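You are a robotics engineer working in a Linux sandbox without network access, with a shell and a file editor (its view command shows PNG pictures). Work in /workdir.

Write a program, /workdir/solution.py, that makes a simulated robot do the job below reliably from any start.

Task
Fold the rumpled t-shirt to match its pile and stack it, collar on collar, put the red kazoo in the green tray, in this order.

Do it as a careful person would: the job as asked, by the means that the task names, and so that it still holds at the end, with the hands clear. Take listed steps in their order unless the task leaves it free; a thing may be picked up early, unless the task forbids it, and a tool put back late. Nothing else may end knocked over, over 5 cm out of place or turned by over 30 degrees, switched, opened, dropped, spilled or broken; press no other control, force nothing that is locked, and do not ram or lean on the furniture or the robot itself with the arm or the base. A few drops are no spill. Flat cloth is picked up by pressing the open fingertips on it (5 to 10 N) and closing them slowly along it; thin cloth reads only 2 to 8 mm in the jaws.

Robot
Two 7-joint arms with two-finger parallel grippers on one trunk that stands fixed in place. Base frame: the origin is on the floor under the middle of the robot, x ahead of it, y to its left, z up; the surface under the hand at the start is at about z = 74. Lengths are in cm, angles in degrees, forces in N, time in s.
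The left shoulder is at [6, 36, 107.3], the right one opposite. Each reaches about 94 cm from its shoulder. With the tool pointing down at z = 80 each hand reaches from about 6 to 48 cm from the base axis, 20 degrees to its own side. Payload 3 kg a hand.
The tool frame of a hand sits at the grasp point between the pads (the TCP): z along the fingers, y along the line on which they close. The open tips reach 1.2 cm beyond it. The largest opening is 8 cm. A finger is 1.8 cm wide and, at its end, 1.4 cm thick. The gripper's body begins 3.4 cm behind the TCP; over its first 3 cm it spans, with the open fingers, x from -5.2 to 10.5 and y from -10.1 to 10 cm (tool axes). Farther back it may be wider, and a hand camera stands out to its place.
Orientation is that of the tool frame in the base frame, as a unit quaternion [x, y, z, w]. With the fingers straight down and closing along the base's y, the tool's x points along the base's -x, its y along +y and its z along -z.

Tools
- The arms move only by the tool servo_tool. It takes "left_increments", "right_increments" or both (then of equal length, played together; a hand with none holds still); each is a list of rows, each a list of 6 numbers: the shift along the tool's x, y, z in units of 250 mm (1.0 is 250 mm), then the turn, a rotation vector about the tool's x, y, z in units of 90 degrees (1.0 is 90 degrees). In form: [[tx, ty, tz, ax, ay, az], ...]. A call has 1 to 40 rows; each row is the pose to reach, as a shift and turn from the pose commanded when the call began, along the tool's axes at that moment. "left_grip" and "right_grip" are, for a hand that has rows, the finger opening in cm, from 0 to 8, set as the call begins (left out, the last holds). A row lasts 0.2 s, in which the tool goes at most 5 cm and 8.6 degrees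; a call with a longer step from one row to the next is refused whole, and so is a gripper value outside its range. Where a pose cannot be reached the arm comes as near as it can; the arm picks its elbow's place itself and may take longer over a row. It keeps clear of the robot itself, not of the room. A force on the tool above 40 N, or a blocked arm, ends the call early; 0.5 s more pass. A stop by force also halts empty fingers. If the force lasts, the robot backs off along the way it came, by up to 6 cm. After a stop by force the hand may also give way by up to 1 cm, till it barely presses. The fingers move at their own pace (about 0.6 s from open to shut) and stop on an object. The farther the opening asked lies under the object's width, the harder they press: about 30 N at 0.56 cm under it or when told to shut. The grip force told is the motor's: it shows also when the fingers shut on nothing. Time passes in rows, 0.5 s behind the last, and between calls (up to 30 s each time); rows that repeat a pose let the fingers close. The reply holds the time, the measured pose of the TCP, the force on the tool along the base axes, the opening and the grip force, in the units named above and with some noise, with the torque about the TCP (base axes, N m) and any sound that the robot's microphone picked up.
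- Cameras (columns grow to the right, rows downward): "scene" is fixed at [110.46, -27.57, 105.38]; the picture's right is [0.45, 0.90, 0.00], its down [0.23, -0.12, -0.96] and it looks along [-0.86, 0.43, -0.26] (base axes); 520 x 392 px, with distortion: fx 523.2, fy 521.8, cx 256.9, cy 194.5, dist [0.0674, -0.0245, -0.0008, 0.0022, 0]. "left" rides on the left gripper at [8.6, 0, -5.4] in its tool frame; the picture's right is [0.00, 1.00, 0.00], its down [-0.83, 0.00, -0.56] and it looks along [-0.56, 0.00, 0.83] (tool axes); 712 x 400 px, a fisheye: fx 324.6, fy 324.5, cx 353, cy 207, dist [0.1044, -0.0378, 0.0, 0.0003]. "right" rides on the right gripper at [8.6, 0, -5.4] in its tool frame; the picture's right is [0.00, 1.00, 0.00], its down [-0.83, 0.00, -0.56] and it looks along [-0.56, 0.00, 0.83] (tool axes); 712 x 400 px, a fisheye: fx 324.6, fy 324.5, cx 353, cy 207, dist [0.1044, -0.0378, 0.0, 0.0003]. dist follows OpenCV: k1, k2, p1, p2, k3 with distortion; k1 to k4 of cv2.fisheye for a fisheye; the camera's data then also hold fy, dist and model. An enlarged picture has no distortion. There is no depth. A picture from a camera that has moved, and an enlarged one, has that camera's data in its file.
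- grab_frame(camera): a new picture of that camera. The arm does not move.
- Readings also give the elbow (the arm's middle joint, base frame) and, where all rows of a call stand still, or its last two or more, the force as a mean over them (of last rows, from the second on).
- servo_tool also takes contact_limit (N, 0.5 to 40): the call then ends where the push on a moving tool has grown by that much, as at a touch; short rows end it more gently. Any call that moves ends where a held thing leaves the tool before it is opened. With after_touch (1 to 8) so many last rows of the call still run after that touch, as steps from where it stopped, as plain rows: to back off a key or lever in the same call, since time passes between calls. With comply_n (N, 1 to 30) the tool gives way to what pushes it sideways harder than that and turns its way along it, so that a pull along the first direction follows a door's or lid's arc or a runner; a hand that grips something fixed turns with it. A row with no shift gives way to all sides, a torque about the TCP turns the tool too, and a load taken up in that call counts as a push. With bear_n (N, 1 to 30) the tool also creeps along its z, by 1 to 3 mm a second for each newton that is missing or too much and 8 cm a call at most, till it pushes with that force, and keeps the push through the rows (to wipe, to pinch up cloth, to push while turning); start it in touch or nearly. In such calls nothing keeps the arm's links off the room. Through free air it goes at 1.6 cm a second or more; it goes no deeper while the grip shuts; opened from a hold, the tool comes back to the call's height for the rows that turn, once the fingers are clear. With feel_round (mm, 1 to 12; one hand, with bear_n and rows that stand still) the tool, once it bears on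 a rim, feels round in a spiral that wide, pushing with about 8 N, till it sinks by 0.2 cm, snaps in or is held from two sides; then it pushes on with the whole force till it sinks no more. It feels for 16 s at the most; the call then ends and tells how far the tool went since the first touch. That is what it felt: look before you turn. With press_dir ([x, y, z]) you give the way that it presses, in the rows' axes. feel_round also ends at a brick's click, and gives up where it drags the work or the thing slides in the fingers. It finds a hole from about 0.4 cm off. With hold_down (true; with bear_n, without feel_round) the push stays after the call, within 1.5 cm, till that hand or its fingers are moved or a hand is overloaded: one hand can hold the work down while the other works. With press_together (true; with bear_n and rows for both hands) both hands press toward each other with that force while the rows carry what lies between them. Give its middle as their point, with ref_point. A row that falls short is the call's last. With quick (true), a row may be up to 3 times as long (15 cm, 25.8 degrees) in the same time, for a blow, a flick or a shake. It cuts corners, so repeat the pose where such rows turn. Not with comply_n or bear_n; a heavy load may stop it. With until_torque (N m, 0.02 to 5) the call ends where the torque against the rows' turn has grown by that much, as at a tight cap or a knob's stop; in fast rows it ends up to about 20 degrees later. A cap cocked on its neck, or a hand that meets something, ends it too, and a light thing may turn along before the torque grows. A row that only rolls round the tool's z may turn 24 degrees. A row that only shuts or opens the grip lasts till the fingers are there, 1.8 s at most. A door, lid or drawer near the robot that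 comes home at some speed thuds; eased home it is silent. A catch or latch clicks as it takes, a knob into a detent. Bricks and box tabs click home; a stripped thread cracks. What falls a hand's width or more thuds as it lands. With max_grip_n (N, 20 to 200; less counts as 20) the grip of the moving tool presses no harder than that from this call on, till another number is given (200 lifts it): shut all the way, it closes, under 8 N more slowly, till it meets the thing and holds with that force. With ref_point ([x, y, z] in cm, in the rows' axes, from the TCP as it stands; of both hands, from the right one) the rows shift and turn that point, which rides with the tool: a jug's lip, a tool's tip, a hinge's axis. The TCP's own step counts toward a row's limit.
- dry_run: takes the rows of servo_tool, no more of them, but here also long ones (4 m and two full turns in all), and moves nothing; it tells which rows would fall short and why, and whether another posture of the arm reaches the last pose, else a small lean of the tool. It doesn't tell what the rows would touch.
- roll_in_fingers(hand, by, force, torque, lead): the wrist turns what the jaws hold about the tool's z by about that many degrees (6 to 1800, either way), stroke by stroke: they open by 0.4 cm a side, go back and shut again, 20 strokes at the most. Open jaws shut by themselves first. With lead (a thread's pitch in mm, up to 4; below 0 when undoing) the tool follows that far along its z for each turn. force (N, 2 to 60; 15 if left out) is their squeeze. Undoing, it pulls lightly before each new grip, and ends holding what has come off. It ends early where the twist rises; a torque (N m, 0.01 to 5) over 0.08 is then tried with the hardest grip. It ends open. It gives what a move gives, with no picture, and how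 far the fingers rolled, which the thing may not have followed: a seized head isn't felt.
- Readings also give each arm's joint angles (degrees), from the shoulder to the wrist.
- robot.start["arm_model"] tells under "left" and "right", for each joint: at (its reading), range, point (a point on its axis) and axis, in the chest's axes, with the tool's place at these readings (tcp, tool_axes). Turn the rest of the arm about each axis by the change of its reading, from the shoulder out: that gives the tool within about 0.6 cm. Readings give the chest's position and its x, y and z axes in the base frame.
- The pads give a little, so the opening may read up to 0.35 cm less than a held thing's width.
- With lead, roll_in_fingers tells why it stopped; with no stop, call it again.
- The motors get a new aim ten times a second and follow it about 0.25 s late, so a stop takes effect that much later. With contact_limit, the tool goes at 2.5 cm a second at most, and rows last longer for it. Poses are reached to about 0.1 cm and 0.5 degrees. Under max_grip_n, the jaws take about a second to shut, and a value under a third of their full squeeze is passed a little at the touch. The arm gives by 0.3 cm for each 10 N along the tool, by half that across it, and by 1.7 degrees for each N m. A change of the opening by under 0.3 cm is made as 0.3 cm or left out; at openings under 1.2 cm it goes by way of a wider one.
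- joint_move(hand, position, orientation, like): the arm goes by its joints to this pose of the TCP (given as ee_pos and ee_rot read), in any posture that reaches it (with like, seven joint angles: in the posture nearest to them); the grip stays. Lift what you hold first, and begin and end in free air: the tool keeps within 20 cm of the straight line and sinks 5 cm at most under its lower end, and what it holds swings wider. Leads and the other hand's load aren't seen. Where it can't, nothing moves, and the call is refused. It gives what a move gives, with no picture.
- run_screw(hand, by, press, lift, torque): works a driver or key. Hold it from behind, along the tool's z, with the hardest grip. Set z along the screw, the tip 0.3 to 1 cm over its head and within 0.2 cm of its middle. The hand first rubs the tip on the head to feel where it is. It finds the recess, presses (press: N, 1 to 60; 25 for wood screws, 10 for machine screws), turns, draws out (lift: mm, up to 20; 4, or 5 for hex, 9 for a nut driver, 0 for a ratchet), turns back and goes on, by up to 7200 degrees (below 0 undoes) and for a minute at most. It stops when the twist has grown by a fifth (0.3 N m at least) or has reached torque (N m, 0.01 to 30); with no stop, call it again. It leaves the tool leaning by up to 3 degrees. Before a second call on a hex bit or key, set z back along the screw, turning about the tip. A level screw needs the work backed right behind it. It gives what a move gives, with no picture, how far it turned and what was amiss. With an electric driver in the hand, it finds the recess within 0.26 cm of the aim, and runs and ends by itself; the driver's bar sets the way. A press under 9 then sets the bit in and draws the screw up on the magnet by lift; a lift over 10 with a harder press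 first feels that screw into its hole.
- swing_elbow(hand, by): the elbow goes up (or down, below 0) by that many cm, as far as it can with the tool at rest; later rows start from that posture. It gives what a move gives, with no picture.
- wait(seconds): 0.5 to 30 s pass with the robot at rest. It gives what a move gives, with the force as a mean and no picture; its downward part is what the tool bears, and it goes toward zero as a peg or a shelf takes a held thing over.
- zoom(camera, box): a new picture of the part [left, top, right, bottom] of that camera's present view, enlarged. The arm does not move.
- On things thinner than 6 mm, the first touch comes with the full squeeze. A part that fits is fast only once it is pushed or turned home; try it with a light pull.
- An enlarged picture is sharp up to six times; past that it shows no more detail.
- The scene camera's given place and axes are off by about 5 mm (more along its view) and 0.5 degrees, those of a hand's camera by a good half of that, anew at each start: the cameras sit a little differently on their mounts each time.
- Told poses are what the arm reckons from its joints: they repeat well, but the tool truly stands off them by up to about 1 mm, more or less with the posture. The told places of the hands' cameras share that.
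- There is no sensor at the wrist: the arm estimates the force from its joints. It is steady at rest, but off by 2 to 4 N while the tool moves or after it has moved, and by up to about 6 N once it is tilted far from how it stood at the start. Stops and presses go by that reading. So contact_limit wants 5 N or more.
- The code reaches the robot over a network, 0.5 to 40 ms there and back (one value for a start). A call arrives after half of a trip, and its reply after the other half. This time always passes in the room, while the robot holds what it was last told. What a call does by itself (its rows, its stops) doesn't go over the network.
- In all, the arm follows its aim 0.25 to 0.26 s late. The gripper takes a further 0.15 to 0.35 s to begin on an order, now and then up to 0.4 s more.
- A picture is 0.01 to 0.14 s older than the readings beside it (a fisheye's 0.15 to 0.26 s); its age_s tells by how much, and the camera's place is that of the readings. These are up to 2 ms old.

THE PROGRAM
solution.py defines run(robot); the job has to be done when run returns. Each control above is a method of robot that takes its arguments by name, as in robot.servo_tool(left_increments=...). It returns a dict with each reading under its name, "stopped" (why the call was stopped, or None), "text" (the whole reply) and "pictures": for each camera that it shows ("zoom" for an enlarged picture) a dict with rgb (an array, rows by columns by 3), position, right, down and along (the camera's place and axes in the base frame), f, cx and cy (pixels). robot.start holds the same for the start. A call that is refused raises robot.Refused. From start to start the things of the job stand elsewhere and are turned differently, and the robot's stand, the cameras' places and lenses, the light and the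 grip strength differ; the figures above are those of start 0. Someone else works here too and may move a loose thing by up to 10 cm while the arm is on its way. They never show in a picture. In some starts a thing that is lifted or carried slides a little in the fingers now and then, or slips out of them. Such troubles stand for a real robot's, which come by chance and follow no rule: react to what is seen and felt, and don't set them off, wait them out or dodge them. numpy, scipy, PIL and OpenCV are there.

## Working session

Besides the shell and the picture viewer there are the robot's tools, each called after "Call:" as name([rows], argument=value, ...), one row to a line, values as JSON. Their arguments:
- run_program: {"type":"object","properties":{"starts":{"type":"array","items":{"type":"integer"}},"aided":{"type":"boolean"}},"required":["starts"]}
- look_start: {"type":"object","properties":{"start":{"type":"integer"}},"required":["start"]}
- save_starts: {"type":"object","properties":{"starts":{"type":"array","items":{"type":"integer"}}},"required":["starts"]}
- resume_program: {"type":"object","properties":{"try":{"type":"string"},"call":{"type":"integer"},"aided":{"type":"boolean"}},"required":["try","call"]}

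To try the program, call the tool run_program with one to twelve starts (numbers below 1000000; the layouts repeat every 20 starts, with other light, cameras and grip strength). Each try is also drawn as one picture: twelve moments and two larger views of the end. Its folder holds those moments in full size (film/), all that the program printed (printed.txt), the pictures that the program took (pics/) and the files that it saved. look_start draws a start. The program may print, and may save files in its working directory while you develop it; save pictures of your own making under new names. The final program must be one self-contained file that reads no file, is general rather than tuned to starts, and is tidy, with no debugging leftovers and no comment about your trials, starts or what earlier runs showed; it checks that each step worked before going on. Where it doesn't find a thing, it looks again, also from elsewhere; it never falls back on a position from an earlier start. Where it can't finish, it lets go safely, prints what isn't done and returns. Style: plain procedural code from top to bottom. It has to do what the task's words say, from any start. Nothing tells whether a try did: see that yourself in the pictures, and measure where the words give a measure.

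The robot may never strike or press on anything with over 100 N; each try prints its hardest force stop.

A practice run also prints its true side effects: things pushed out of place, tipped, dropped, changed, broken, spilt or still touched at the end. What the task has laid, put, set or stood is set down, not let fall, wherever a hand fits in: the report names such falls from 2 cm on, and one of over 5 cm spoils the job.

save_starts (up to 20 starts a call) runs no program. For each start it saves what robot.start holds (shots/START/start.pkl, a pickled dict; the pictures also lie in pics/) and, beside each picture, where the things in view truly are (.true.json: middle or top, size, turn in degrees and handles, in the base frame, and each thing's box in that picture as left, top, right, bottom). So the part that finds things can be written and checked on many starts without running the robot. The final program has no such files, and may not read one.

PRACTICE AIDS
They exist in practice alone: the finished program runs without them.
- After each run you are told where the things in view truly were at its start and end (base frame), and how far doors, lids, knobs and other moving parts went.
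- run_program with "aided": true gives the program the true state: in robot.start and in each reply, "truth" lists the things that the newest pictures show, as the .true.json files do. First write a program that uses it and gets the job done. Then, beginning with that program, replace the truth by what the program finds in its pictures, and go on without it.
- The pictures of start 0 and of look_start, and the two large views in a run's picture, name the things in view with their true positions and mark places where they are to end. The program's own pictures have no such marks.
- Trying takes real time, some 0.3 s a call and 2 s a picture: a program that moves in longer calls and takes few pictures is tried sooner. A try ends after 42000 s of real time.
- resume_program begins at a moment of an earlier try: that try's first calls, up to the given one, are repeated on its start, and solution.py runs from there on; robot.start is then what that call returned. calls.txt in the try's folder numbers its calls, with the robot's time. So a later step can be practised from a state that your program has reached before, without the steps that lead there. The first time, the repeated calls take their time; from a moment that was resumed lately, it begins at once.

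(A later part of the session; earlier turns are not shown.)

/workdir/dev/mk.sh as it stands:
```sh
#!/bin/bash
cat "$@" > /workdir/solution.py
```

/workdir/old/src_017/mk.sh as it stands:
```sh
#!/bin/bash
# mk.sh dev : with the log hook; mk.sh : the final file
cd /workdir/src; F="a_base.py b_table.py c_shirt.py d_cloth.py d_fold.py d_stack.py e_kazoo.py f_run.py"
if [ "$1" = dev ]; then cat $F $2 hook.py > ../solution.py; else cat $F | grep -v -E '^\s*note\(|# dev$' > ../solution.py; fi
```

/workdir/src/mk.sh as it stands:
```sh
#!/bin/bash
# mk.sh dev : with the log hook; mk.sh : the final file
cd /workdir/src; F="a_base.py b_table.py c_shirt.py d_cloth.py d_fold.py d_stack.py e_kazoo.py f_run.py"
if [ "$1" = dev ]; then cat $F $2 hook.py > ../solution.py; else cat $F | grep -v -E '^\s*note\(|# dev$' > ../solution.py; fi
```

```bash
cd /workdir; cat src/d_fold.py src/d_stack.py
```

```text
# ---------------------------------------------------------------- folding

def arches(poses, goals, low, upright=0):
    """For each hand the arch from its pinch to its goal, which it reaches at the height low."""
    paths = {}
    for hand, pose in poses.items():
        shift = goals[hand] - pose[:2]
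        peak = 0.4 * length(shift)
        paths[hand] = [pose_at(hand, pose[:2] + part * shift, max(pose[2] + rise * peak, low + lift),
                               pose[3], (1 - upright * part) * pose[4:])
                       for part, rise, lift in ((0.2, 0.55, 0.5), (0.5, 1, 1.2), (0.8, 0.55, 0.8), (1, 0, 0))]
    return paths


def fold_side(shirt, side, crease):
    """Fold one side and its sleeve over the line through two points."""
    inward = across(unit(heading(crease[1] - crease[0])))
    inward *= -np.sign(side * shirt["fit"][0] @ inward)

    def way(poses):
        goals = {hand: mirrored(pose[:2], crease[0], inward) - 1.5 * inward for hand, pose in poses.items()}
        return arches(poses, goals, TABLE + 2.7, 1)

    poses = choose(side_pinches(shirt, side), way)
    note("  side", side, poses and {hand: pose.round().tolist() for hand, pose in poses.items()})
    if not poses or not pinch(poses, 3.2) or not move(way(poses), 2.5):
        return False
    let_go({hand: 3 * inward for hand in HANDS}, 2.4)
    return True


def crease_seen(fit, edge, side):
    """How far out the outline runs on a folded side, at the hem and at the shoulder."""
    u, v = ((edge - fit[2]) @ np.linalg.inv(fit[:2])).T
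    chosen = (side * u > 4) & (v > 4) & (v < 35)
    if chosen.sum() < 20:
        return np.full(2, np.inf)
    return np.polyval(np.polyfit(v[chosen], side * u[chosen], 1), [0, 40])


def fold_sides(shirt):
    """Fold both sides in to the pile's width, a little narrower at the hem; give the collar's direction or None."""
    half = now["pile"]["wide"] / 2 + np.array([-1.3, 0.3])
    first = 1 if shirt["fit"][0, 0] < 0 else -1
    if not fold_side(shirt, first, placed(shirt["fit"], np.column_stack([first * half, [0, 40]]))):
        return None
    picture, mask = see_shirt(28, 58)
    features = [contour_of(mask), dark_lines(picture, mask, TABLE + 0.4)]
    pattern = [(points[first * points[:, 0] < 4], normals[first * points[:, 0] < 4]) for points, normals in PATTERN]
    fit = refined(refined(shirt["fit"], features, pattern)[0], features, pattern)[0]
    excess = crease_seen(fit, features[0][0], first) - half
    note("  first crease excess", excess.round(1), "moved", (placed(fit, [0, 20]) - placed(shirt["fit"], [0, 20])).round(1))
    if abs(excess).max() > 3:
        return None
    half = half - np.clip(0.5 * excess, -1, 1)
    if not fold_side({"fit": fit, "mask": mask}, -first, placed(fit, np.column_stack([-first * half, [0, 40]]))):
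        return None
    return heading(fit[1])


def see_strip(toward):
    """The shirt with its sides folded in: hem, direction, length and shoulders; None if it is not straight."""
    _, mask = see_shirt(27, 58)
    angle = toward
    for _ in range(2):
        v, u = turned(GRID[mask], -angle).T
        start, end = np.percentile(v, [0.5, 99.8])
        stations = np.linspace(start + 2.5, end - 5, 12)
        sides = np.array([np.percentile(u[abs(v - station) < 1], [0, 100]) for station in stations])
        slope, offset = np.polyfit(stations, sides.mean(1), 1)
        hem = turned([start, offset + slope * start], angle)
        angle += np.degrees(np.arctan(slope))
    sides -= (offset + slope * stations)[:, None]
    excess = np.diff(sides)[:, 0] - now["pile"]["wide"]
    note("  strip", hem.round(1), round(angle, 1), round(end - start, 1), sides.round(1).T.tolist())
    if not 37 < end - start < 45 or excess.max() > 2.8 or excess[6:].min() < -2.5:
        return None
    v, u = turned(GRID[mask] - hem, -angle).T
    shoulders = [hem + turned([v[abs(u - inner) < 0.5].max() - 1.9, inner], angle) for inner in sides[-1] + [2, -2]]
    return {"mask": mask, "hem": hem, "angle": angle, "long": end - start, "shoulders": shoulders}


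def close_pairs(spots):
    """Poses for two pinches a hand's width apart, the hands leaning apart with their cameras outside."""
    for left, right in sorted([spots, spots[::-1]], key=lambda pair: abs(wrap(heading(pair[1] - pair[0]) + 60))):
        line = heading(right - left)
        skews = dict.fromkeys(np.clip(wrap(-90 - line), -most, most) for most in (30, 15, 45))
        for (first, second), skew in product(((18, 18), (22, 8), (8, 22)), skews):
            away = wrap(line + skew)
            if -175 < away < -5:
                yield {"left": np.array([*left, TABLE + 1.35, away, *(first * unit(away))]),
                       "right": np.array([*right, TABLE + 1.35, away + 180, *(-second * unit(away))])}


def half_fold_cost(spots):
    """A cost for each origin of how badly the hands fit at the half fold's pinches and goals."""
    costs = []
    for poses in islice(close_pairs(spots[:2]), 2):
        costs.append(0.004 * wrap(poses["left"][3] + 90) ** 2)
        for (hand, pose), over in product(poses.items(), (0, 1)):
            pose = pose + over * np.array([*(spots[2] - spots[0]), 2, 0, 0, 0])
            points = pose[:3] + frame(pose).apply(np.vstack([BODY[::2], TIPS[::3]]))
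            for name, top in (("off pile", now["pile"]["top"]), ("room", TABLE + 2.9)):
                costs[-1] += 0.5 * crowding(everywhere(points[points[:, 2] < top, :2], 0), 2.5, name)
            distance = wrist_distance(hand, pose, ORIGINS)
            costs[-1] += np.maximum(distance - REACH + 1.5 - 2 * over, 0) ** 2 + np.maximum(NEAREST + 4 - distance, 0) ** 2
    return np.min(costs, 0)


def apart(poses):
    return {hand: pose_at(hand, pose[:2] + [0, 13 * SIDE[hand]], TABLE + 22, pose[3], pose[4:])
            for hand, pose in poses.items()}


def half_fold_ways(strip, low):
    """The pinches at the shoulders and their ways to so low over the hem for which the hands have room."""
    up = unit(strip["angle"])
    crease = strip["hem"] + (strip["long"] - now["pile"]["long"] - 0.4) * up
    for poses in close_pairs(strip["shoulders"]):
        # The fingers gather the cloth along the line on which they close.
        skew = wrap(poses["left"][3] + 90 - strip["angle"], 180)
        if abs(skew) > 35 and up[1] < 0:  # This way round they would fold the collar back.
            continue
        gathered = turned([3, -2.4 * unit(skew)[1]], strip["angle"])
        paths = arches(poses, {hand: mirrored(pose[:2], crease, up) + gathered for hand, pose in poses.items()}, TABLE + low)
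        stops = [(hand, pose) for hand, path in paths.items() for pose in (poses[hand], path[-1])]
        strokes = [path[-1] - [*(5 * up), 0, 0, 0, 0] for path in paths.values()]
        if (max(wrist_distance(*stop) for stop in stops) < REACH + 2.5
                and min(map(clearance, [pose for _, pose in stops] + strokes)) > 0.1):
            note("   pair", np.round(poses["left"]), np.round(poses["right"]), low, "gathered", turned(gathered, -strip["angle"]).round(1))
            yield poses, paths


def plan_half_fold(strip, lows):
    for poses, paths in (way for low in lows for way in islice(half_fold_ways(strip, low), 4)):
        if reachable({hand: [pose] + approach(hand, poses[hand])[::3] + paths[hand]
                      for hand, pose in apart(poses).items()}):
            return poses, paths
    return None


def shift_strip(strip):
    """Slide the strip by a leading corner at each end to where both hands have room for the half fold."""
    long, left = strip["long"], np.sign(unit(strip["angle"])[1])
    ends = dict(zip(HANDS, np.array([[long - 4.5, 0], [2, 0]])[::int(left)]))

    def cost(angle):
        moves = everywhere(list(ends.values()), angle) - strip["hem"] - turned(list(ends.values()), strip["angle"])
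        return (lying_cost(everywhere(lattice(-3, long, 19), angle)) + strain(ends.items(), angle)
                + 2 * half_fold_cost(turned(STRIP[:, ::-1], angle)) + 0.1 * length(moves).sum(1))

    _, hem, angle = best_place(90 * left + np.arange(-64, 1, 8), cost)
    turn = wrap(angle - strip["angle"])
    for end in ends.values():
        shift = hem + turned(end, angle) - strip["hem"] - turned(end, strip["angle"])
        end[1] = np.interp(end[0], [0, long], [6.2, 7.6]) * np.sign(shift @ across(unit(strip["angle"] + turn / 2)))
        while at(now["room"], strip["hem"] + turned(end, strip["angle"])) < 4 and abs(end[0] - long / 2) > 11:
            end[0] -= np.sign(end[0] - long / 2)
    note("  shift to", hem, angle, ends)

    def way(poses):
        return {hand: [pose_at(hand, strip["hem"] + part * (hem - strip["hem"])
                               + turned(ends[hand], strip["angle"] + part * turn), TABLE + 2.6,
                               pose[3] + part * turn, turned(pose[4:], part * turn)) for part in (0.25, 0.5, 0.75, 1)]
                for hand, pose in poses.items()}

    poses = choose({hand: pinch_poses(hand, strip["hem"] + turned(end, strip["angle"]), strip["angle"] + 90, turn)
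                    for hand, end in ends.items()}, way)
    if poses and pinch(poses, 3) and move(way(poses), 2.5):
        let_go({hand: 2 * np.sign(end[0] - long / 2) * unit(angle) for hand, end in ends.items()})
        now["shirt"] = hem + long / 2 * unit(angle)
        return angle
    put_down()
    return strip["angle"]


def fold_in_half(toward):
    """Fold the upper half over onto the hem, so that the chest is on top; tell whether that was done."""
    for attempt in range(4):
        strip = see_strip(toward)
        if strip is None:
            return False
        toward, plan = strip["angle"], plan_half_fold(strip, (3.4, 4.1, 5.2)[:2 + attempt])
        if plan is None:
            toward = shift_strip(strip)
            continue
        poses, paths = plan
        move({hand: [pose] for hand, pose in apart(poses).items()}, 9, grip=5)
        folded = pinch(poses, 5) and move(paths, 3)
        if folded:
            let_go({hand: -5 * unit(toward) for hand in HANDS}, 3.5)
        else:
            put_down()
        move({hand: [raised(hand, 8), pose] for hand, pose in apart({hand: now[hand] for hand in HANDS}).items()}, 9)
        if folded:
            now["shirt"] = strip["hem"] + 7 * unit(toward)
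            return True
    return False


# ---------------------------------------------------------------- stacking

# Drawn by a corner, the folded shirt follows like a cart with a wheel so far behind the hand.
WHEEL = 18.0
# The hand's height over the pile, by the way that this wheel has still to go.
RAMP = np.array([[0, 3.2], [5.3, 8], [10.5, 11], [17, 11], [27.5, 7], [38, -2.3]])


def see_packet():
    """The folded shirt on the table: middle, collar direction, size and where its label is; None if not neat."""
    picture, mask = see_shirt(20, 46)
    found = patches(coloured(from_above(picture, TABLE + 1.2), "orange") & grown(mask, 1), 100)
    printed = read_print(picture, TABLE + 2.4, found[0]) if found else None
    if printed is None:
        return None
    angle = printed[1] + wrap(box(found[0])[3] - printed[1], 90)
    v, u = turned(GRID[found[0]] - printed[0], -angle).T
    fold, (right, left) = np.percentile(v, 0.5), np.percentile(u[v < 4], [0.5, 99.5])
    collar = COLLAR[1] - PRINT[1]
    packet = {"angle": angle, "long": collar - fold, "wide": left - right,
              "label": -np.array([fold + collar, right + left]) / 2}
    packet["middle"] = printed[0] - turned(packet["label"], angle)
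    note("  packet", {k: np.round(x, 1).tolist() for k, x in packet.items()}, "print", printed[1], "end", round(v.max(), 1), "fill %.2f" % squareness(found[0]))
    pile = now["pile"]
    neat = (-1.2 < packet["long"] - pile["long"] < 3.1 and abs(packet["wide"] - pile["wide"]) < 2.4
            and abs(packet["label"][1]) < 2.2 and v.max() < collar + 3 and squareness(found[0]) > 0.78)
    return packet if neat else None


def rolled(start, legs):
    """The wheel's places and headings along legs that each have a length and a turn."""
    states = [np.array(start, float)]
    for run, turn in legs:
        count = int(np.ceil(max(np.hypot(run, WHEEL * np.radians(turn)) / 3.7, abs(turn) / 7)))
        for _ in range(count):
            states.append(states[-1] + [*(run / count * unit(states[-1][2] + turn / count / 2)), turn / count])
    return np.array(states)


def courses(start, goal):
    """Ways for the wheel that are made of a bend, a straight, a bend and a last gentle bend; and their strain."""
    radii = (-30, -16, -9, -5, 5, 9, 16, 30)
    for last in (15, 0, -15, -30, -45, -60):
        # Lifted over the pile, the shirt swings wide in the last bend.
        aim = goal + [*((1.4 + 0.064 * last) * across(unit(goal[2]))), -1.5 - 0.18 * last]
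        entry = rolled(aim, [(-30, -last)])[-1]
        for first, second in product(radii, radii):
            line = entry[:2] + second * across(unit(entry[2])) - start[:2] - first * across(unit(start[2]))
            if length(line) > abs(second - first):
                straight = heading(line) - np.degrees(np.arcsin((second - first) / length(line)))
                bends = [(radius, turn % (360 * np.sign(radius)))
                         for radius, turn in ((first, straight - start[2]), (second, entry[2] - straight))]
                legs = [(radius * np.radians(turn), turn) for radius, turn in bends]
                legs = [legs[0], (np.sqrt(line @ line - (second - first) ** 2), 0), legs[1], (30, last)]
                if sum(abs(turn) for _, turn in legs) < 400:
                    yield legs, (sum(abs(turn) * (0.01 + 0.3 / abs(radius)) for radius, turn in bends)
                                 + 0.002 * last ** 2 + 0.03 * sum(run for run, _ in legs))


def plan_drag(packet):
    """The hand's places, headings and ways still to go as it draws the folded shirt by a corner onto the pile."""
    pile = now["pile"]
    corner = 1.7 - np.array([packet["long"], packet["wide"]]) / 2
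    # Closing the fingers gathers the corner and so draws the rest of the shirt 2 cm nearer.
    start, goal = (np.append(thing["middle"] + turned(corner - back * unit(heading(corner)), thing["angle"]),
                             thing["angle"] + heading(corner)) for thing, back in ((packet, WHEEL), (pile, WHEEL + 2)))
    outline = rectangle(0, 0, packet["long"], packet["wide"])
    outline = turned(np.vstack([outline, (outline + np.roll(outline, 1, 0)) / 2]) - corner, -heading(corner))
    best = (np.inf,)
    for legs, cost in sorted(courses(start, goal), key=lambda item: item[1]):
        if cost > best[0]:
            break
        states = rolled(start, legs)
        left = np.append(np.cumsum(length(np.diff(states[::-1, :2], axis=0)))[::-1], 0)
        places = states[:, :2] + WHEEL * unit(states[:, 2]).T
        cloth = np.array([place + turned(outline, angle) for place, angle in zip(places, states[:, 2])])
        distance = length(places - SHOULDER["right"][:2])
        cost += (0.1 * (np.maximum(distance - 77, 0) ** 2 + np.maximum(30 - distance, 0) ** 2).sum()
                 + 0.3 * (np.maximum(2.5 - at(now["room"], cloth[left > 33]).min(1, initial=9), 0) ** 2).sum()
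                 + 0.05 * (np.maximum(-at(now["inside"], cloth).min(1), 0) ** 2).sum())
        if cost < best[0]:
            best = cost, np.column_stack([places, states[:, 2], left])
            now["legs"] = legs  # dev
    note("  drag cost %.1f" % best[0], np.round(now["legs"]).tolist())
    return best[1]


def drag_to_pile(packet):
    """Draw the folded shirt up onto the pile, or as far toward it as the wrist turns; tell whether it is there."""
    course = plan_drag(packet)
    top, place = now["pile"]["top"], course[0, :2]
    heights = np.interp(course[:, 3], RAMP[:, 0], np.append(top + RAMP[:-1, 1], TABLE + 2.6))
    middles = np.array([middle_yaw("right", spot) for spot in course[:, :2]])
    options = []
    for yaw in easy_yaw("right", place, course[0, 2] + 90) + np.array([-180, 0, 180]):
        yaws = yaw + course[:, 2] - course[0, 2]
        way = [pose_at("right", *stop) for stop in zip(course[:, :2], heights, yaws)]
        count = np.cumprod(abs(yaws - middles) < 150).sum()
        pose = pose_at("right", place, TABLE + 1.6, yaw)
        options += [(pose, way)] if count == len(way) else []
        options += [(pose, way[:min(count, (course[:, 3] > 46).sum())])]
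    for pose, way in sorted(options, key=lambda option: -len(option[1])):
        if len(way) > 3 and reachable({"right": approach("right", pose)[::3] + way[::-2][::-1]}):
            break
    else:
        return False
    note("  way", len(way), "of", len(course), np.round(way[::-4][::-1]).astype(int).tolist())
    if not pinch({"right": pose}, 5):
        return False
    arrived = move({"right": way[1:]}, 3.9) and holding("right")
    onward = unit(course[length(course[:len(way), :2] - now["right"][:2]).argmin(), 2])
    now["shirt"] = now["right"][:2] - 12 * onward
    if arrived:
        let_go({"right": 1.5 * onward}, 3.5)
    else:
        put_down()
    return arrived and len(way) == len(course)


def lies_true(packet):
    """Whether the folded shirt lies on the pile edge on edge, with its print and collar uncovered and nothing out."""
    pile = now["pile"]
    travel({"right": view_pose("right", pile["middle"], 42)})
    picture, z = snap("right", rectangle(pile["middle"], 0, 46, 46)), pile["top"] + 2.3
    image = from_above(picture, pile["top"] + 0.5)
    found = patches(coloured(image, "orange") & now["table"], 100)
    printed = read_print(picture, z, found[0]) if found else None
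    if printed is None:
        return False
    label, angle = printed
    middle = label - turned(packet["label"], angle)
    corners = turned(rectangle(middle, angle, packet["long"], pile["wide"]) - pile["middle"], -pile["angle"])
    misses = abs(corners - rectangle([0.5, 0], 0, pile["long"] + 0.6, pile["wide"]))
    allowed = (polygon(rectangle(pile["middle"], pile["angle"], pile["long"] + 3, pile["wide"] + 3))
               | polygon(rectangle(middle, angle, packet["long"] + 3, pile["wide"] + 3)))
    disc_top = from_above(picture, z, label + turned([[[2, 1.8], [2.7, 0], [2, -1.8]]], angle))[..., 0]
    note("  stacked", turned(middle - pile["middle"], -pile["angle"]).round(1), round(wrap(angle - pile["angle"])), "misses", misses.round(1).tolist(), "out %.1f" % ((found[0] & ~allowed).sum() * CELL ** 2), "disc", (disc_top / np.median(image[found[0], 0])).round(2), "pile", pile)
    return (misses.max() < 2.5 and (found[0] & ~allowed).sum() * CELL ** 2 < 2
            and disc_top.max() < 0.7 * np.median(image[found[0], 0]))


def stack():
    """Bring the folded shirt onto the pile; tell whether it lies there true."""
    read_pile(look("right", now["pile"]["middle"], 38), now["pile"]["top"], now["pile"]["middle"])
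    for _ in range(5):
        packet = see_packet()
        if packet is None:
            return False
        if drag_to_pile(packet):
            return lies_true(packet)
        if on_pile():
            return False
    return False


def on_pile():
    return length(now["shirt"] - now["pile"]["middle"]) < 14


def take_off_pile():
    """Lift a shirt that lies badly on the pile by its top layer and lay it on the table."""
    pile = now["pile"]
    for shift in ([-2, 0], [2, 3], [-4, -3], [3, -2]):
        offset = turned(now["shirt"] - pile["middle"], -pile["angle"]) + shift
        place = pile["middle"] + turned(np.clip(offset, -6, 6), pile["angle"])
        above = pose_at("right", place, pile["top"] + 5, middle_yaw("right", place))
        travel({"right": above + [0, 0, 10, 0, 0, 0]}, 5)
        move({"right": [above]}, 4)
        move({"right": [above - [0, 0, 4.5, 0, 0, 0]]}, 0.25, contact_limit=6)
        if nip(["right"]) and move({"right": [pose_at("right", place, TABLE + 45, above[3])]}, 3.5):
            put_down()
            return
```

```bash
cd /workdir; cat src/e_kazoo.py src/f_run.py; src/mk.sh dev; for s in 0 3 7; do timeout 170 python3 dev/mock.py $s 1 2>&1 | tail -3; done
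```

```text
# ---------------------------------------------------------------- the kazoo

GRIPPED = 0.8  # The fingers are open wider than this on the kazoo, and less on the tray's wall.


def spot(picture, colour, height=1.2):
    """The box round the red kazoo or the green tray in a picture, or None; the pile and what is far off don't count."""
    for patch in things_of(from_above(picture, TABLE + height), colour):
        middle = GRID[patch].mean(0)
        if at(now["off pile"], middle) > 2 and length(middle - picture["position"][:2]) < 45:
            return box(patch)
    return None


def see_kazoo_and_tray(near):
    """Look down on their last place, then from elsewhere."""
    for shift, height in (([0, 0], 40), ([0, -12], 52), ([10, 10], 52), ([-6, 0], 54), ([16, -10], 54)):
        picture = look("left", near + shift, height)
        kazoo, tray = spot(picture, "red"), spot(picture, "green")
        if kazoo is not None and tray is not None:
            return kazoo, tray
    raise Failed("the red kazoo and the green tray were not both found")


def off_tray(kazoo, tray, stations):
    """How far outside the tray's outline the kazoo's middle line runs, at so many cm from its middle."""
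    points = kazoo[0] + np.outer(stations, unit(kazoo[3]))
    return (abs(turned(points - tray[0], -tray[3])) - np.array(tray[1:3]) / 2).max(1)


def inside(kazoo, tray):
    return bool((off_tray(kazoo, tray, np.array([-0.5, 0, 0.5]) * kazoo[1]) < [-1.1, -1.5, -1.1]).all())


def hover_over(kazoo, height):
    """Hold the open hand along the kazoo, following it if it is moved; give the picture and its box, or None."""
    for _ in range(4):
        place, yaw = kazoo[0], easy_yaw("left", kazoo[0], kazoo[3])
        travel({"left": pose_at("left", place, TABLE + 15, yaw)}, 4)
        picture = snap("left")
        kazoo = spot(picture, "red", height)
        if kazoo is None:
            return None
        if length(kazoo[0] - place) < 2 and abs(wrap(kazoo[3] - yaw, 180)) < 15:
            return picture, (*kazoo[:3], yaw + wrap(kazoo[3] - yaw, 180))
    return None


def room_round(picture):
    """A map of the distance to the tray or the other kazoo."""
    image = from_above(picture, TABLE + 1.8)
    taken = np.any([np.zeros_like(now["table"])] + things_of(image, "green") + things_of(image, "blue"), 0)
    return np.minimum(cv2.distanceTransform((~taken).astype(np.uint8), cv2.DIST_L2, 5) * CELL, 20)


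def table_grip(room, kazoo):
    """The widest opening for which the fingers have room, and their shift from the kazoo's middle; or None."""
    shifts = np.array(list(product(np.arange(-3, 3.1, 0.5), (-0.5, 0, 0.5))))
    for width, least in ((5.4, 0.7), (4.6, 0.5), (4.0, 0.1)):
        fingers = np.array([[x, side * (width / 2 + y)] for x in (-0.9, 0, 0.9) for y in (0, 0.7, 1.4) for side in (1, -1)])
        free = np.array([at(room, kazoo[0] + turned(fingers + shift, kazoo[3])).min() for shift in shifts])
        best = np.argmax(np.minimum(free, 0.8) - 0.05 * length(shifts))
        if free[best] > least and (width == 4.0 or length(shifts[best]) < 1.2):
            return width, shifts[best]
    return None


def rim_grip(kazoo, tray):
    """An opening, and the shift from the kazoo's middle to the nearest place at which it rests on the rim."""
    stations = np.arange(-4.25, 4.3, 0.25)
    misses = np.maximum(abs(off_tray(kazoo, tray, stations) + 0.6) - 0.5, 0)
    return 5.0, np.array([stations[np.argmin(misses + 0.1 * abs(stations))], 0])


def slide_clear(picture, kazoo, tray):
    """Slide the kazoo under the shut fingertips: to the tray's middle if it is over it, else to where there is room."""
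    along, room = unit(kazoo[3]), np.minimum(room_round(picture), now["inside"])
    shift = max((side * 3 * across(along) for side in (1, -1)), key=lambda shift: at(room, kazoo[0] + shift))
    if off_tray(kazoo, tray, [0]) < -1.2:
        shift = 0.7 * (tray[0] - kazoo[0])
    body = GRID[coloured(from_above(picture, TABLE + 2), "red") & polygon(rectangle(kazoo[0], kazoo[3], 12, 3))]
    place = kazoo[0] + 1.9 * along * np.sign(((body - kazoo[0]) @ along).sum())  # on the side without the cap
    above = pose_at("left", place, TABLE + 6, easy_yaw("left", place, kazoo[3] + 90))
    move({"left": [raised("left", TABLE + 10 - now["left"][2])]}, 3)
    move({"left": [above + [0, 0, 3, 0, 0, 0], above]}, 3, grip=0)
    if not move({"left": [raised("left", -4.2)]}, 0.2, contact_limit=5):
        move({"left": [now["left"]] * 3 + [now["left"] + [*shift, 0, 0, 0, 0]]}, 0.5, bear_n=5)
    move({"left": [raised("left", 4)]}, 2)


def pick_kazoo(kazoo, tray, on_rim):
    """Grip the kazoo across its body, on the table or on the rim; give its middle in the hand's axes, or None."""
    seen = hover_over(kazoo, 3.4 if on_rim else 1.2)
    if seen is None:
        return None
    picture, kazoo = seen
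    grip = rim_grip(kazoo, tray) if on_rim else table_grip(room_round(picture), kazoo)
    note("  kazoo", kazoo, on_rim, grip)
    if grip:
        width, shift = grip
        low = pose_at("left", kazoo[0] + turned(shift, kazoo[3]), TABLE + (3.95 if on_rim else 1.65), kazoo[3])
        if move({"left": [low + [0, 0, 4.5, 0, 0, 0]]}, 3, grip=width):
            move({"left": [low]}, 0.4, contact_limit=8)
        if now["left"][2] < low[2] + 0.7:
            move({"left": [now["left"]] * 2}, 1, grip=0, max_grip_n=25)
            return np.array([-shift[0], 0]) if gap("left") > GRIPPED else None
    if not on_rim:
        slide_clear(picture, kazoo, tray)
    return None


def set_kazoo_down(held, tray):
    """Carry the kazoo low over the rim and lower it along the tray until it rests; follow a tray that has been moved."""
    height = now["left"][2] + 5
    for _ in range(3):
        yaw = now["left"][3] + wrap(tray[3] - now["left"][3], 180)
        if abs(yaw - middle_yaw("left", tray[0])) > 150:
            yaw = easy_yaw("left", tray[0], yaw)
        above = pose_at("left", tray[0] - turned(held, yaw), height, yaw)
        for pose in (raised("left", height - now["left"][2]), above):
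            move({"left": [pose]}, 2)
            if gap("left") < GRIPPED:
                return
        move({"left": [raised("left", TABLE + 2.1 - now["left"][2])]}, 0.4, contact_limit=6)
        if now["left"][2] < TABLE + 3.0 or gap("left") < GRIPPED:
            return
        before, tray = tray, spot(look("right", tray[0] - [0, 26], 44), "green") or tray
        travel({"right": rest_pose("right")})
        if length(tray[0] - before[0]) < 2.5:
            return


def put_kazoo_in_tray():
    """Put the kazoo in the tray, taking it up again from wherever it lands if it slips."""
    near, on_rim = GRID[now["things"]].mean(0), False
    travel({"right": rest_pose("right")})
    for _ in range(10):
        kazoo, tray = see_kazoo_and_tray(near)
        note("  seen", np.round(kazoo[0], 1), np.round(kazoo[1:], 1), np.round(tray[0], 1), np.round(tray[1:], 1), off_tray(kazoo, tray, np.array([-0.5, 0, 0.5]) * kazoo[1]).round(1))
        near = tray[0]
        if inside(kazoo, tray):
            return
        on_rim = not on_rim and off_tray(kazoo, tray, np.linspace(-0.45, 0.45, 9) * kazoo[1]).min() < -0.2
        held = pick_kazoo(kazoo, tray, on_rim)
        if held is not None:
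            set_kazoo_down(held, tray)
        move({"left": [now["left"], raised("left", 1.5), raised("left", 8)]}, [1, 1.5, 3.5], grip=4.6)
    raise Failed("the red kazoo could not be put in the green tray")


# ---------------------------------------------------------------- the job

def fold_and_stack():
    """Spread the shirt, fold it and stack it; begin again from the spreading if a step goes wrong."""
    passes = iter(range(36))
    for _ in range(8):
        if on_pile():
            take_off_pile()
        toward = fold_sides(spread(passes))
        if toward is not None and fold_in_half(toward) and stack():
            return
        note("  AGAIN")
        put_down()
    raise Failed("the shirt could not be folded neatly onto its pile")


def run(robot):
    now.update(robot=robot, reply=robot.start)
    now.update({hand: measured(hand, 0) for hand in HANDS})
    to_do = ["fold the t-shirt and stack it on its pile", "put the red kazoo in the green tray"]
    try:
        find_pile(*survey())
        fold_and_stack()
        to_do.pop(0)
        put_kazoo_in_tray()
    except (Failed, robot.Refused) as error:
        print(f"Stopped: {error}. Not done: {'; '.join(to_do)}.")
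        with suppress(robot.Refused):
            put_down()
    with suppress(Failed, robot.Refused):
        travel({hand: rest_pose(hand) for hand in HANDS})
DRAG True [ 51.9 -48.1] [51.6, -49.2]
kazoo at [36.9 21.5 76.1] 92 tray {'name': 'green tray', 'centre': [36.9, 21.5, 75.2], 'size': [16.0, 11.0, 2.5], 'yaw': -88.0, 'tilt': 0, 'foot_top_z': [74.0, 76.5]}
T 157.2 pics 16
    p0=pickle.load(open(glob.glob(f'/workdir/runs/007_start{n}/p002*')[0],'rb'))[0]
                        ~~~~~~~~~~~~~~~~~~~~~~~~~~~~~~~~~~~~~~~~~~~~~~^^^
IndexError: list index out of range
SET False [33.81415089 -9.82534137] [46.6, -49.6, 77.9]
SET False [ 53.38406982 -22.94450484] [46.6, -49.6, 77.9]
T 425.3 pics 35
```

Call:
run_program(starts=[42,43,44,46,47,49,50,52,53,54,55,59], aided=true)

```text
start 42: the program ran to its end; ended at 483 s after 197 calls; force stops 0; side effects: none; picture: runs/021_start42/film.png
truly, at the start (base frame, cm): orange t-shirt middle [64.8, -31.0, 76.7], its own corners (two of the hem, then the upper outer ends) [[64.9, -30.0, 74.1], [61.8, -34.9, 74.1], [59.5, -38.2, 74.2], [70.0, -23.4, 74.1]], the middle of its top edge [54.9, -34.9, 74.3], 24% lying open; red kazoo middle [59.6, 5.9, 75.3], turned 67.0 degrees; green tray top [45.9, 5.9, 74.5], turned -84.0 degrees; green tray middle [45.9, 5.9, 75.2], turned -84.0 degrees; blue kazoo middle [68.5, 4.3, 75.3], turned -120.0 degrees; folded orange t-shirt middle [56.7, -72.4, 77.9], turned -105.0 degrees
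truly, at the end (base frame, cm): orange t-shirt middle [57.9, -72.9, 80.3], its own corners (two of the hem, then the upper outer ends) [[66.7, -74.4, 80.4], [65.7, -78.2, 80.3], [63.2, -71.2, 80.8], [58.9, -72.1, 79.4]], the middle of its top edge [67.9, -76.1, 79.7], 26% lying open; red kazoo middle [45.3, 5.8, 75.8], turned 97.0 degrees; green tray top [45.8, 5.9, 74.5], turned -84.0 degrees

start 43: the program ran to its end; ended at 483 s after 198 calls; force stops 1, the hardest at 40 N; side effects: none; picture: runs/021_start43/film.png
truly, at the start (base frame, cm): orange t-shirt middle [60.0, -7.9, 76.8], its own corners (two of the hem, then the upper outer ends) [[66.3, -9.8, 74.2], [63.5, -1.1, 74.2], [60.5, 1.7, 74.1], [64.3, -16.2, 74.1]], the middle of its top edge [50.1, -5.7, 74.2], 20% lying open; red kazoo middle [57.5, 30.3, 75.3], turned -99.0 degrees; green tray top [43.8, 30.3, 74.5], turned -85.0 degrees; folded orange t-shirt middle [56.6, -37.3, 77.9], turned -86.0 degrees; green tray middle [43.8, 30.3, 75.2], turned -85.0 degrees; folded orange t-shirt middle [57.2, -37.8, 75.8], turned -89.0 degrees; shirt board middle [57.3, -37.6, 74.4], turned -88.0 degrees; blue kazoo middle [64.6, 28.7, 75.3], turned -100.0 degrees
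truly, at the end (base frame, cm): orange t-shirt middle [59.1, 0.3, 75.5], its own corners (two of the hem, then the upper outer ends) [[66.5, 12.2, 74.8], [70.8, 2.5, 76.4], [64.6, -4.0, 75.2], [59.4, 2.5, 74.5]], the middle of its top edge [59.8, -2.1, 77.3], 31% lying open; red kazoo middle [57.5, 30.3, 75.3], turned -99.0 degrees; green tray top [43.8, 30.3, 74.5], turned -85.0 degrees; green tray middle [43.8, 30.3, 75.2], turned -85.0 degrees; folded orange t-shirt middle [56.6, -37.3, 77.9], turned -86.0 degrees; folded orange t-shirt middle [57.2, -37.8, 75.8], turned -89.0 degrees; shirt board middle [57.3, -37.6, 74.4], turned -88.0 degrees; blue kazoo middle [64.6, 28.7, 75.3], turned -99.0 degrees

start 44: the program ran to its end; ended at 252 s after 108 calls; force stops 0; side effects: none; picture: runs/021_start44/film.png
truly, at the start (base frame, cm): orange t-shirt middle [55.0, -11.1, 76.7], its own corners (two of the hem, then the upper outer ends) [[55.2, -10.1, 74.1], [51.5, -14.6, 74.1], [48.9, -17.7, 74.2], [60.9, -4.1, 74.1]], the middle of its top edge [44.6, -13.9, 74.3], 24% lying open; red kazoo middle [48.5, 29.0, 75.3], turned 107.0 degrees; green tray top [35.1, 20.1, 74.5], turned -92.0 degrees; blue kazoo middle [56.3, 23.6, 75.3], turned -109.0 degrees; green tray middle [35.1, 20.1, 75.2], turned -92.0 degrees; folded orange t-shirt middle [49.3, -48.8, 77.9], turned -56.0 degrees
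truly, at the end (base frame, cm): orange t-shirt middle [49.5, -48.6, 80.3], its own corners (two of the hem, then the upper outer ends) [[50.6, -38.4, 80.2], [55.9, -45.1, 79.5], [54.4, -44.8, 79.8], [54.1, -50.8, 80.5]], the middle of its top edge [58.8, -42.6, 78.9], 29% lying open; red kazoo middle [35.3, 20.9, 75.8], turned 91.0 degrees; green tray top [35.1, 20.1, 74.5], turned -92.0 degrees; folded orange t-shirt middle [49.2, -48.9, 77.9], turned -57.0 degrees; folded orange t-shirt middle [50.1, -48.9, 75.8], turned -59.0 degrees; shirt board middle [50.0, -48.7, 74.4], turned -58.0 degrees; green tray middle [35.1, 20.1, 75.2], turned -92.0 degrees; blue kazoo middle [56.3, 23.6, 75.3], turned -109.0 degrees

start 46: the program ran to its end; ended at 380 s after 161 calls; force stops 1, the hardest at 40 N; side effects: none; picture: runs/021_start46/film.png
truly, at the start (base frame, cm): orange t-shirt middle [58.1, -6.9, 76.8], its own corners (two of the hem, then the upper outer ends) [[52.4, -3.6, 74.2], [53.2, -12.8, 74.2], [55.5, -16.1, 74.1], [55.8, 2.2, 74.1]], the middle of its top edge [67.3, -11.3, 74.2], 21% lying open; red kazoo middle [55.2, 25.4, 75.3], turned -68.0 degrees; green tray top [40.5, 25.1, 74.5], turned -94.0 degrees; blue kazoo middle [63.6, 31.3, 75.3], turned -79.0 degrees; green tray middle [40.5, 25.1, 75.2], turned -94.0 degrees; folded orange t-shirt middle [56.6, -37.9, 77.9], turned -74.0 degrees; folded orange t-shirt middle [57.3, -38.3, 75.8], turned -76.0 degrees; shirt board middle [57.3, -38.1, 74.4], turned -75.0 degrees
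truly, at the end (base frame, cm): orange t-shirt middle [56.2, -38.0, 80.3], its own corners (two of the hem, then the upper outer ends) [[63.3, -34.8, 79.6], [63.3, -37.4, 80.1], [60.3, -41.8, 80.2], [58.4, -35.4, 80.4]], the middle of its top edge [67.0, -35.6, 79.1], 27% lying open; red kazoo middle [40.5, 25.3, 75.8], turned -94.0 degrees; green tray top [40.5, 25.1, 74.5], turned -94.0 degrees; folded orange t-shirt middle [56.6, -38.0, 77.9], turned -74.0 degrees; green tray middle [40.5, 25.1, 75.2], turned -94.0 degrees; folded orange t-shirt middle [57.3, -38.3, 75.8], turned -76.0 degrees; shirt board middle [57.3, -38.1, 74.4], turned -75.0 degrees; blue kazoo middle [63.6, 31.3, 75.3], turned -79.0 degrees

start 47: the program ran to its end; ended at 221 s after 102 calls; force stops 0; side effects: none; picture: runs/021_start47/film.png
truly, at the start (base frame, cm): orange t-shirt middle [53.3, -16.7, 76.8], its own corners (two of the hem, then the upper outer ends) [[48.4, -12.3, 74.2], [47.2, -21.4, 74.2], [48.7, -25.1, 74.1], [53.0, -7.4, 74.1]], the middle of its top edge [61.3, -23.0, 74.2], 20% lying open; red kazoo middle [50.5, 21.0, 75.3], turned -90.0 degrees; green tray top [40.0, 15.1, 74.5], turned -76.0 degrees; blue kazoo middle [57.1, 16.9, 75.3], turned -97.0 degrees; green tray middle [40.0, 15.1, 75.2], turned -76.0 degrees; folded orange t-shirt middle [46.6, -49.6, 77.9], turned -58.0 degrees; folded orange t-shirt middle [47.4, -49.7, 75.8], turned -61.0 degrees; shirt board middle [47.4, -49.5, 74.4], turned -59.0 degrees
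truly, at the end (base frame, cm): orange t-shirt middle [46.0, -50.1, 80.2], its own corners (two of the hem, then the upper outer ends) [[52.5, -43.5, 80.0], [53.6, -49.4, 80.3], [47.7, -45.0, 80.6], [49.7, -50.4, 81.2]], the middle of its top edge [55.7, -46.2, 79.4], 27% lying open; red kazoo middle [39.7, 14.9, 75.8], turned -74.0 degrees; green tray top [40.0, 15.1, 74.5], turned -76.0 degrees; folded orange t-shirt middle [46.6, -49.7, 77.9], turned -58.0 degrees; folded orange t-shirt middle [47.4, -49.8, 75.8], turned -61.0 degrees; shirt board middle [47.4, -49.5, 74.4], turned -59.0 degrees; green tray middle [40.0, 15.1, 75.2], turned -76.0 degrees; blue kazoo middle [57.1, 17.0, 75.3], turned -97.0 degrees

start 49: the program ran to its end; ended at 455 s after 177 calls; force stops 0; side effects: none; picture: runs/021_start49/film.png
truly, at the start (base frame, cm): orange t-shirt middle [50.2, -6.3, 76.7], its own corners (two of the hem, then the upper outer ends) [[50.5, -5.3, 74.1], [46.2, -9.2, 74.1], [43.2, -11.9, 74.2], [57.1, -0.2, 74.1]], the middle of its top edge [39.5, -7.5, 74.3], 24% lying open; red kazoo middle [44.9, 26.8, 75.3], turned -70.0 degrees; green tray top [32.0, 22.8, 74.5], turned -71.0 degrees; blue kazoo middle [54.5, 28.2, 75.3], turned -83.0 degrees; folded orange t-shirt middle [42.3, -36.2, 77.9], turned -72.0 degrees; folded orange t-shirt middle [43.0, -36.5, 75.8], turned -74.0 degrees; shirt board middle [43.0, -36.3, 74.4], turned -73.0 degrees; green tray middle [32.0, 22.8, 75.2], turned -71.0 degrees
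truly, at the end (base frame, cm): orange t-shirt middle [60.2, 7.9, 75.3], its own corners (two of the hem, then the upper outer ends) [[64.1, 13.0, 74.9], [66.1, 7.8, 75.0], [62.3, 5.4, 75.7], [65.6, 7.9, 75.2]], the middle of its top edge [71.8, 12.3, 74.2], 30% lying open; red kazoo middle [44.9, 26.8, 75.3], turned -70.0 degrees; green tray top [31.1, 23.5, 74.5], turned -76.0 degrees; folded orange t-shirt middle [40.8, -35.6, 77.9], turned -65.0 degrees; folded orange t-shirt middle [41.5, -35.9, 75.8], turned -68.0 degrees; shirt board middle [43.0, -36.3, 74.4], turned -73.0 degrees; blue kazoo middle [54.5, 28.2, 75.3], turned -83.0 degrees; green tray middle [31.1, 23.5, 75.2], turned -76.0 degrees

start 50: the program ran to its end; ended at 261 s after 119 calls; force stops 0; side effects: none; picture: runs/021_start50/film.png
truly, at the start (base frame, cm): orange t-shirt middle [60.2, -11.3, 76.7], its own corners (two of the hem, then the upper outer ends) [[60.6, -10.3, 74.1], [56.2, -14.2, 74.1], [53.1, -16.8, 74.2], [67.2, -5.3, 74.1]], the middle of its top edge [49.5, -12.4, 74.3], 24% lying open; red kazoo middle [54.1, 23.5, 75.3], turned -86.0 degrees; green tray top [41.0, 20.8, 74.5], turned -83.0 degrees; blue kazoo middle [63.7, 22.7, 75.3], turned -93.0 degrees; green tray middle [41.0, 20.8, 75.2], turned -83.0 degrees; folded orange t-shirt middle [51.9, -49.5, 77.9], turned -70.0 degrees; folded orange t-shirt middle [52.7, -49.8, 75.8], turned -72.0 degrees; shirt board middle [52.7, -49.6, 74.4], turned -71.0 degrees
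truly, at the end (base frame, cm): orange t-shirt middle [51.0, -49.5, 80.3], its own corners (two of the hem, then the upper outer ends) [[57.7, -42.6, 79.8], [59.5, -48.7, 79.9], [54.6, -51.2, 80.7], [51.1, -48.5, 79.4]], the middle of its top edge [61.4, -44.3, 79.1], 27% lying open; red kazoo middle [41.6, 21.3, 75.8], turned 99.0 degrees; green tray top [41.4, 20.9, 74.5], turned -82.0 degrees; folded orange t-shirt middle [51.9, -49.5, 77.9], turned -70.0 degrees; folded orange t-shirt middle [52.7, -49.8, 75.8], turned -72.0 degrees; green tray middle [41.4, 20.9, 75.2], turned -82.0 degrees; shirt board middle [52.7, -49.6, 74.4], turned -71.0 degrees; blue kazoo middle [63.7, 22.7, 75.3], turned -93.0 degrees

start 52: the program ran to its end; ended at 241 s after 97 calls; force stops 1, the hardest at 40 N; side effects: none; picture: runs/021_start52/film.png
truly, at the start (base frame, cm): orange t-shirt middle [53.0, -12.2, 76.8], its own corners (two of the hem, then the upper outer ends) [[46.6, -10.8, 74.2], [50.1, -19.3, 74.2], [53.3, -21.8, 74.1], [48.0, -4.3, 74.1]], the middle of its top edge [63.1, -13.5, 74.2], 20% lying open; red kazoo middle [49.2, 29.0, 75.3], turned -106.0 degrees; green tray top [36.6, 25.6, 74.5], turned -90.0 degrees; blue kazoo middle [58.7, 22.9, 75.3], turned -81.0 degrees; green tray middle [36.6, 25.6, 75.2], turned -90.0 degrees
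truly, at the end (base frame, cm): orange t-shirt middle [47.0, -52.8, 80.2], its own corners (two of the hem, then the upper outer ends) [[55.1, -55.6, 79.6], [51.1, -59.8, 80.6], [52.1, -53.0, 79.8], [48.4, -58.5, 81.0]], the middle of its top edge [55.6, -59.3, 79.1], 27% lying open; red kazoo middle [36.1, 26.0, 75.8], turned -90.0 degrees; green tray top [36.6, 25.6, 74.5], turned -90.0 degrees; folded orange t-shirt middle [46.7, -53.0, 77.9], turned -123.0 degrees; green tray middle [36.6, 25.6, 75.2], turned -90.0 degrees; folded orange t-shirt middle [46.9, -53.8, 75.8], turned -125.0 degrees; shirt board middle [47.1, -53.6, 74.4], turned -124.0 degrees; blue kazoo middle [58.7, 22.9, 75.3], turned -81.0 degrees

start 53: the program ran to its end; ended at 329 s after 140 calls; force stops 1, the hardest at 40 N; side effects: none; picture: runs/021_start53/film.png
truly, at the start (base frame, cm): orange t-shirt middle [60.6, -18.1, 76.7], its own corners (two of the hem, then the upper outer ends) [[61.7, -18.0, 74.1], [56.3, -15.7, 74.1], [52.6, -14.0, 74.2], [69.0, -21.9, 74.1]], the middle of its top edge [55.1, -8.9, 74.3], 24% lying open; red kazoo middle [54.1, 19.2, 75.3], turned -84.0 degrees; green tray top [42.9, 15.6, 74.5], turned -74.0 degrees; green tray middle [42.9, 15.6, 75.2], turned -74.0 degrees; blue kazoo middle [64.3, 18.8, 75.3], turned -86.0 degrees; folded orange t-shirt middle [52.2, -52.2, 77.9], turned -52.0 degrees; folded orange t-shirt middle [53.0, -52.3, 75.8], turned -55.0 degrees; shirt board middle [53.0, -52.1, 74.4], turned -53.0 degrees
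truly, at the end (base frame, cm): orange t-shirt middle [51.1, -52.4, 80.3], its own corners (two of the hem, then the upper outer ends) [[54.0, -44.4, 79.6], [60.1, -49.1, 79.8], [58.6, -57.3, 80.2], [51.5, -53.3, 79.4]], the middle of its top edge [58.6, -46.5, 79.6], 28% lying open; red kazoo middle [41.7, 14.6, 75.8], turned -77.0 degrees; green tray top [41.9, 14.5, 74.5], turned -76.0 degrees; folded orange t-shirt middle [52.2, -52.3, 77.9], turned -52.0 degrees; folded orange t-shirt middle [53.0, -52.3, 75.8], turned -55.0 degrees; shirt board middle [53.0, -52.1, 74.4], turned -53.0 degrees; green tray middle [41.9, 14.5, 75.2], turned -76.0 degrees

start 54: the program ran to its end; ended at 311 s after 139 calls; force stops 0; side effects: none; picture: runs/021_start54/film.png
truly, at the start (base frame, cm): orange t-shirt middle [53.1, -6.9, 76.8], its own corners (two of the hem, then the upper outer ends) [[47.1, -4.2, 74.2], [48.7, -13.3, 74.2], [51.3, -16.4, 74.1], [49.9, 1.8, 74.1]], the middle of its top edge [62.6, -10.5, 74.2], 20% lying open; red kazoo middle [48.7, 33.0, 75.3], turned -45.0 degrees; green tray top [36.2, 29.8, 74.5], turned -85.0 degrees; green tray middle [36.2, 29.8, 75.2], turned -85.0 degrees; blue kazoo middle [59.2, 30.7, 75.3], turned -96.0 degrees; folded orange t-shirt middle [46.9, -37.7, 77.9], turned -83.0 degrees; folded orange t-shirt middle [47.6, -38.2, 75.8], turned -86.0 degrees; shirt board middle [47.6, -38.0, 74.4], turned -84.0 degrees
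truly, at the end (base frame, cm): orange t-shirt middle [46.4, -37.5, 80.2], its own corners (two of the hem, then the upper outer ends) [[54.8, -34.5, 80.1], [53.9, -36.5, 80.6], [49.2, -35.2, 80.1], [49.6, -41.3, 80.3]], the middle of its top edge [56.8, -36.5, 79.6], 26% lying open; red kazoo middle [37.5, 29.8, 75.6], turned -85.0 degrees; green tray top [36.3, 29.8, 74.5], turned -85.0 degrees; folded orange t-shirt middle [46.9, -37.7, 77.9], turned -83.0 degrees; folded orange t-shirt middle [47.6, -38.2, 75.8], turned -86.0 degrees; green tray middle [36.3, 29.8, 75.2], turned -85.0 degrees; shirt board middle [47.6, -38.0, 74.4], turned -84.0 degrees; blue kazoo middle [59.2, 30.7, 75.3], turned -96.0 degrees

start 55: the program ran to its end; ended at 441 s after 186 calls; force stops 0; side effects: none; picture: runs/021_start55/film.png
truly, at the start (base frame, cm): orange t-shirt middle [48.3, -13.3, 76.8], its own corners (two of the hem, then the upper outer ends) [[44.7, -18.8, 74.2], [53.9, -18.7, 74.2], [57.3, -16.6, 74.1], [39.1, -15.0, 74.1]], the middle of its top edge [53.4, -4.5, 74.2], 20% lying open; red kazoo middle [46.0, 25.6, 75.3], turned -96.0 degrees; green tray top [33.9, 25.2, 74.5], turned -109.0 degrees; blue kazoo middle [54.8, 25.2, 75.3], turned -92.0 degrees; green tray middle [33.9, 25.2, 75.2], turned -109.0 degrees
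truly, at the end (base frame, cm): orange t-shirt middle [43.2, -51.4, 80.3], its own corners (two of the hem, then the upper outer ends) [[51.3, -46.2, 79.8], [52.5, -48.9, 79.9], [44.0, -59.1, 80.4], [46.1, -53.5, 81.5]], the middle of its top edge [53.3, -50.1, 80.3], 26% lying open; red kazoo middle [33.9, 25.6, 75.8], turned -109.0 degrees; green tray top [33.9, 25.2, 74.5], turned -109.0 degrees; folded orange t-shirt middle [44.3, -50.9, 77.9], turned -83.0 degrees; folded orange t-shirt middle [44.9, -51.3, 75.8], turned -85.0 degrees; green tray middle [33.9, 25.2, 75.2], turned -109.0 degrees; shirt board middle [45.0, -51.1, 74.4], turned -84.0 degrees; blue kazoo middle [54.8, 25.2, 75.3], turned -92.0 degrees

start 59: the program ran to its end; ended at 200 s after 90 calls; force stops 0; side effects: none; picture: runs/021_start59/film.png
truly, at the start (base frame, cm): orange t-shirt middle [58.3, -16.0, 76.7], its own corners (two of the hem, then the upper outer ends) [[57.5, -15.3, 74.1], [59.7, -20.7, 74.1], [61.0, -24.5, 74.2], [55.1, -7.4, 74.1]], the middle of its top edge [55.7, -26.4, 74.3], 24% lying open; red kazoo middle [56.6, 22.0, 75.3], turned 110.0 degrees; green tray top [43.6, 17.3, 74.5], turned -73.0 degrees; blue kazoo middle [64.7, 21.5, 75.3], turned -101.0 degrees; green tray middle [43.6, 17.3, 75.2], turned -73.0 degrees; folded orange t-shirt middle [52.8, -48.6, 77.9], turned -70.0 degrees; folded orange t-shirt middle [53.6, -48.9, 75.8], turned -72.0 degrees; shirt board middle [53.6, -48.7, 74.4], turned -71.0 degrees
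truly, at the end (base frame, cm): orange t-shirt middle [51.9, -48.4, 80.2], its own corners (two of the hem, then the upper outer ends) [[57.2, -41.5, 79.8], [60.3, -45.6, 79.5], [55.5, -43.0, 79.9], [53.1, -49.4, 81.4]], the middle of its top edge [62.2, -45.4, 79.1], 28% lying open; red kazoo middle [43.4, 17.1, 75.8], turned 108.0 degrees; green tray top [43.6, 17.3, 74.5], turned -73.0 degrees; folded orange t-shirt middle [52.8, -48.6, 77.9], turned -70.0 degrees; folded orange t-shirt middle [53.6, -48.9, 75.8], turned -72.0 degrees; shirt board middle [53.5, -48.7, 74.4], turned -71.0 degrees; green tray middle [43.6, 17.3, 75.2], turned -73.0 degrees; blue kazoo middle [64.7, 21.5, 75.3], turned -101.0 degrees
```

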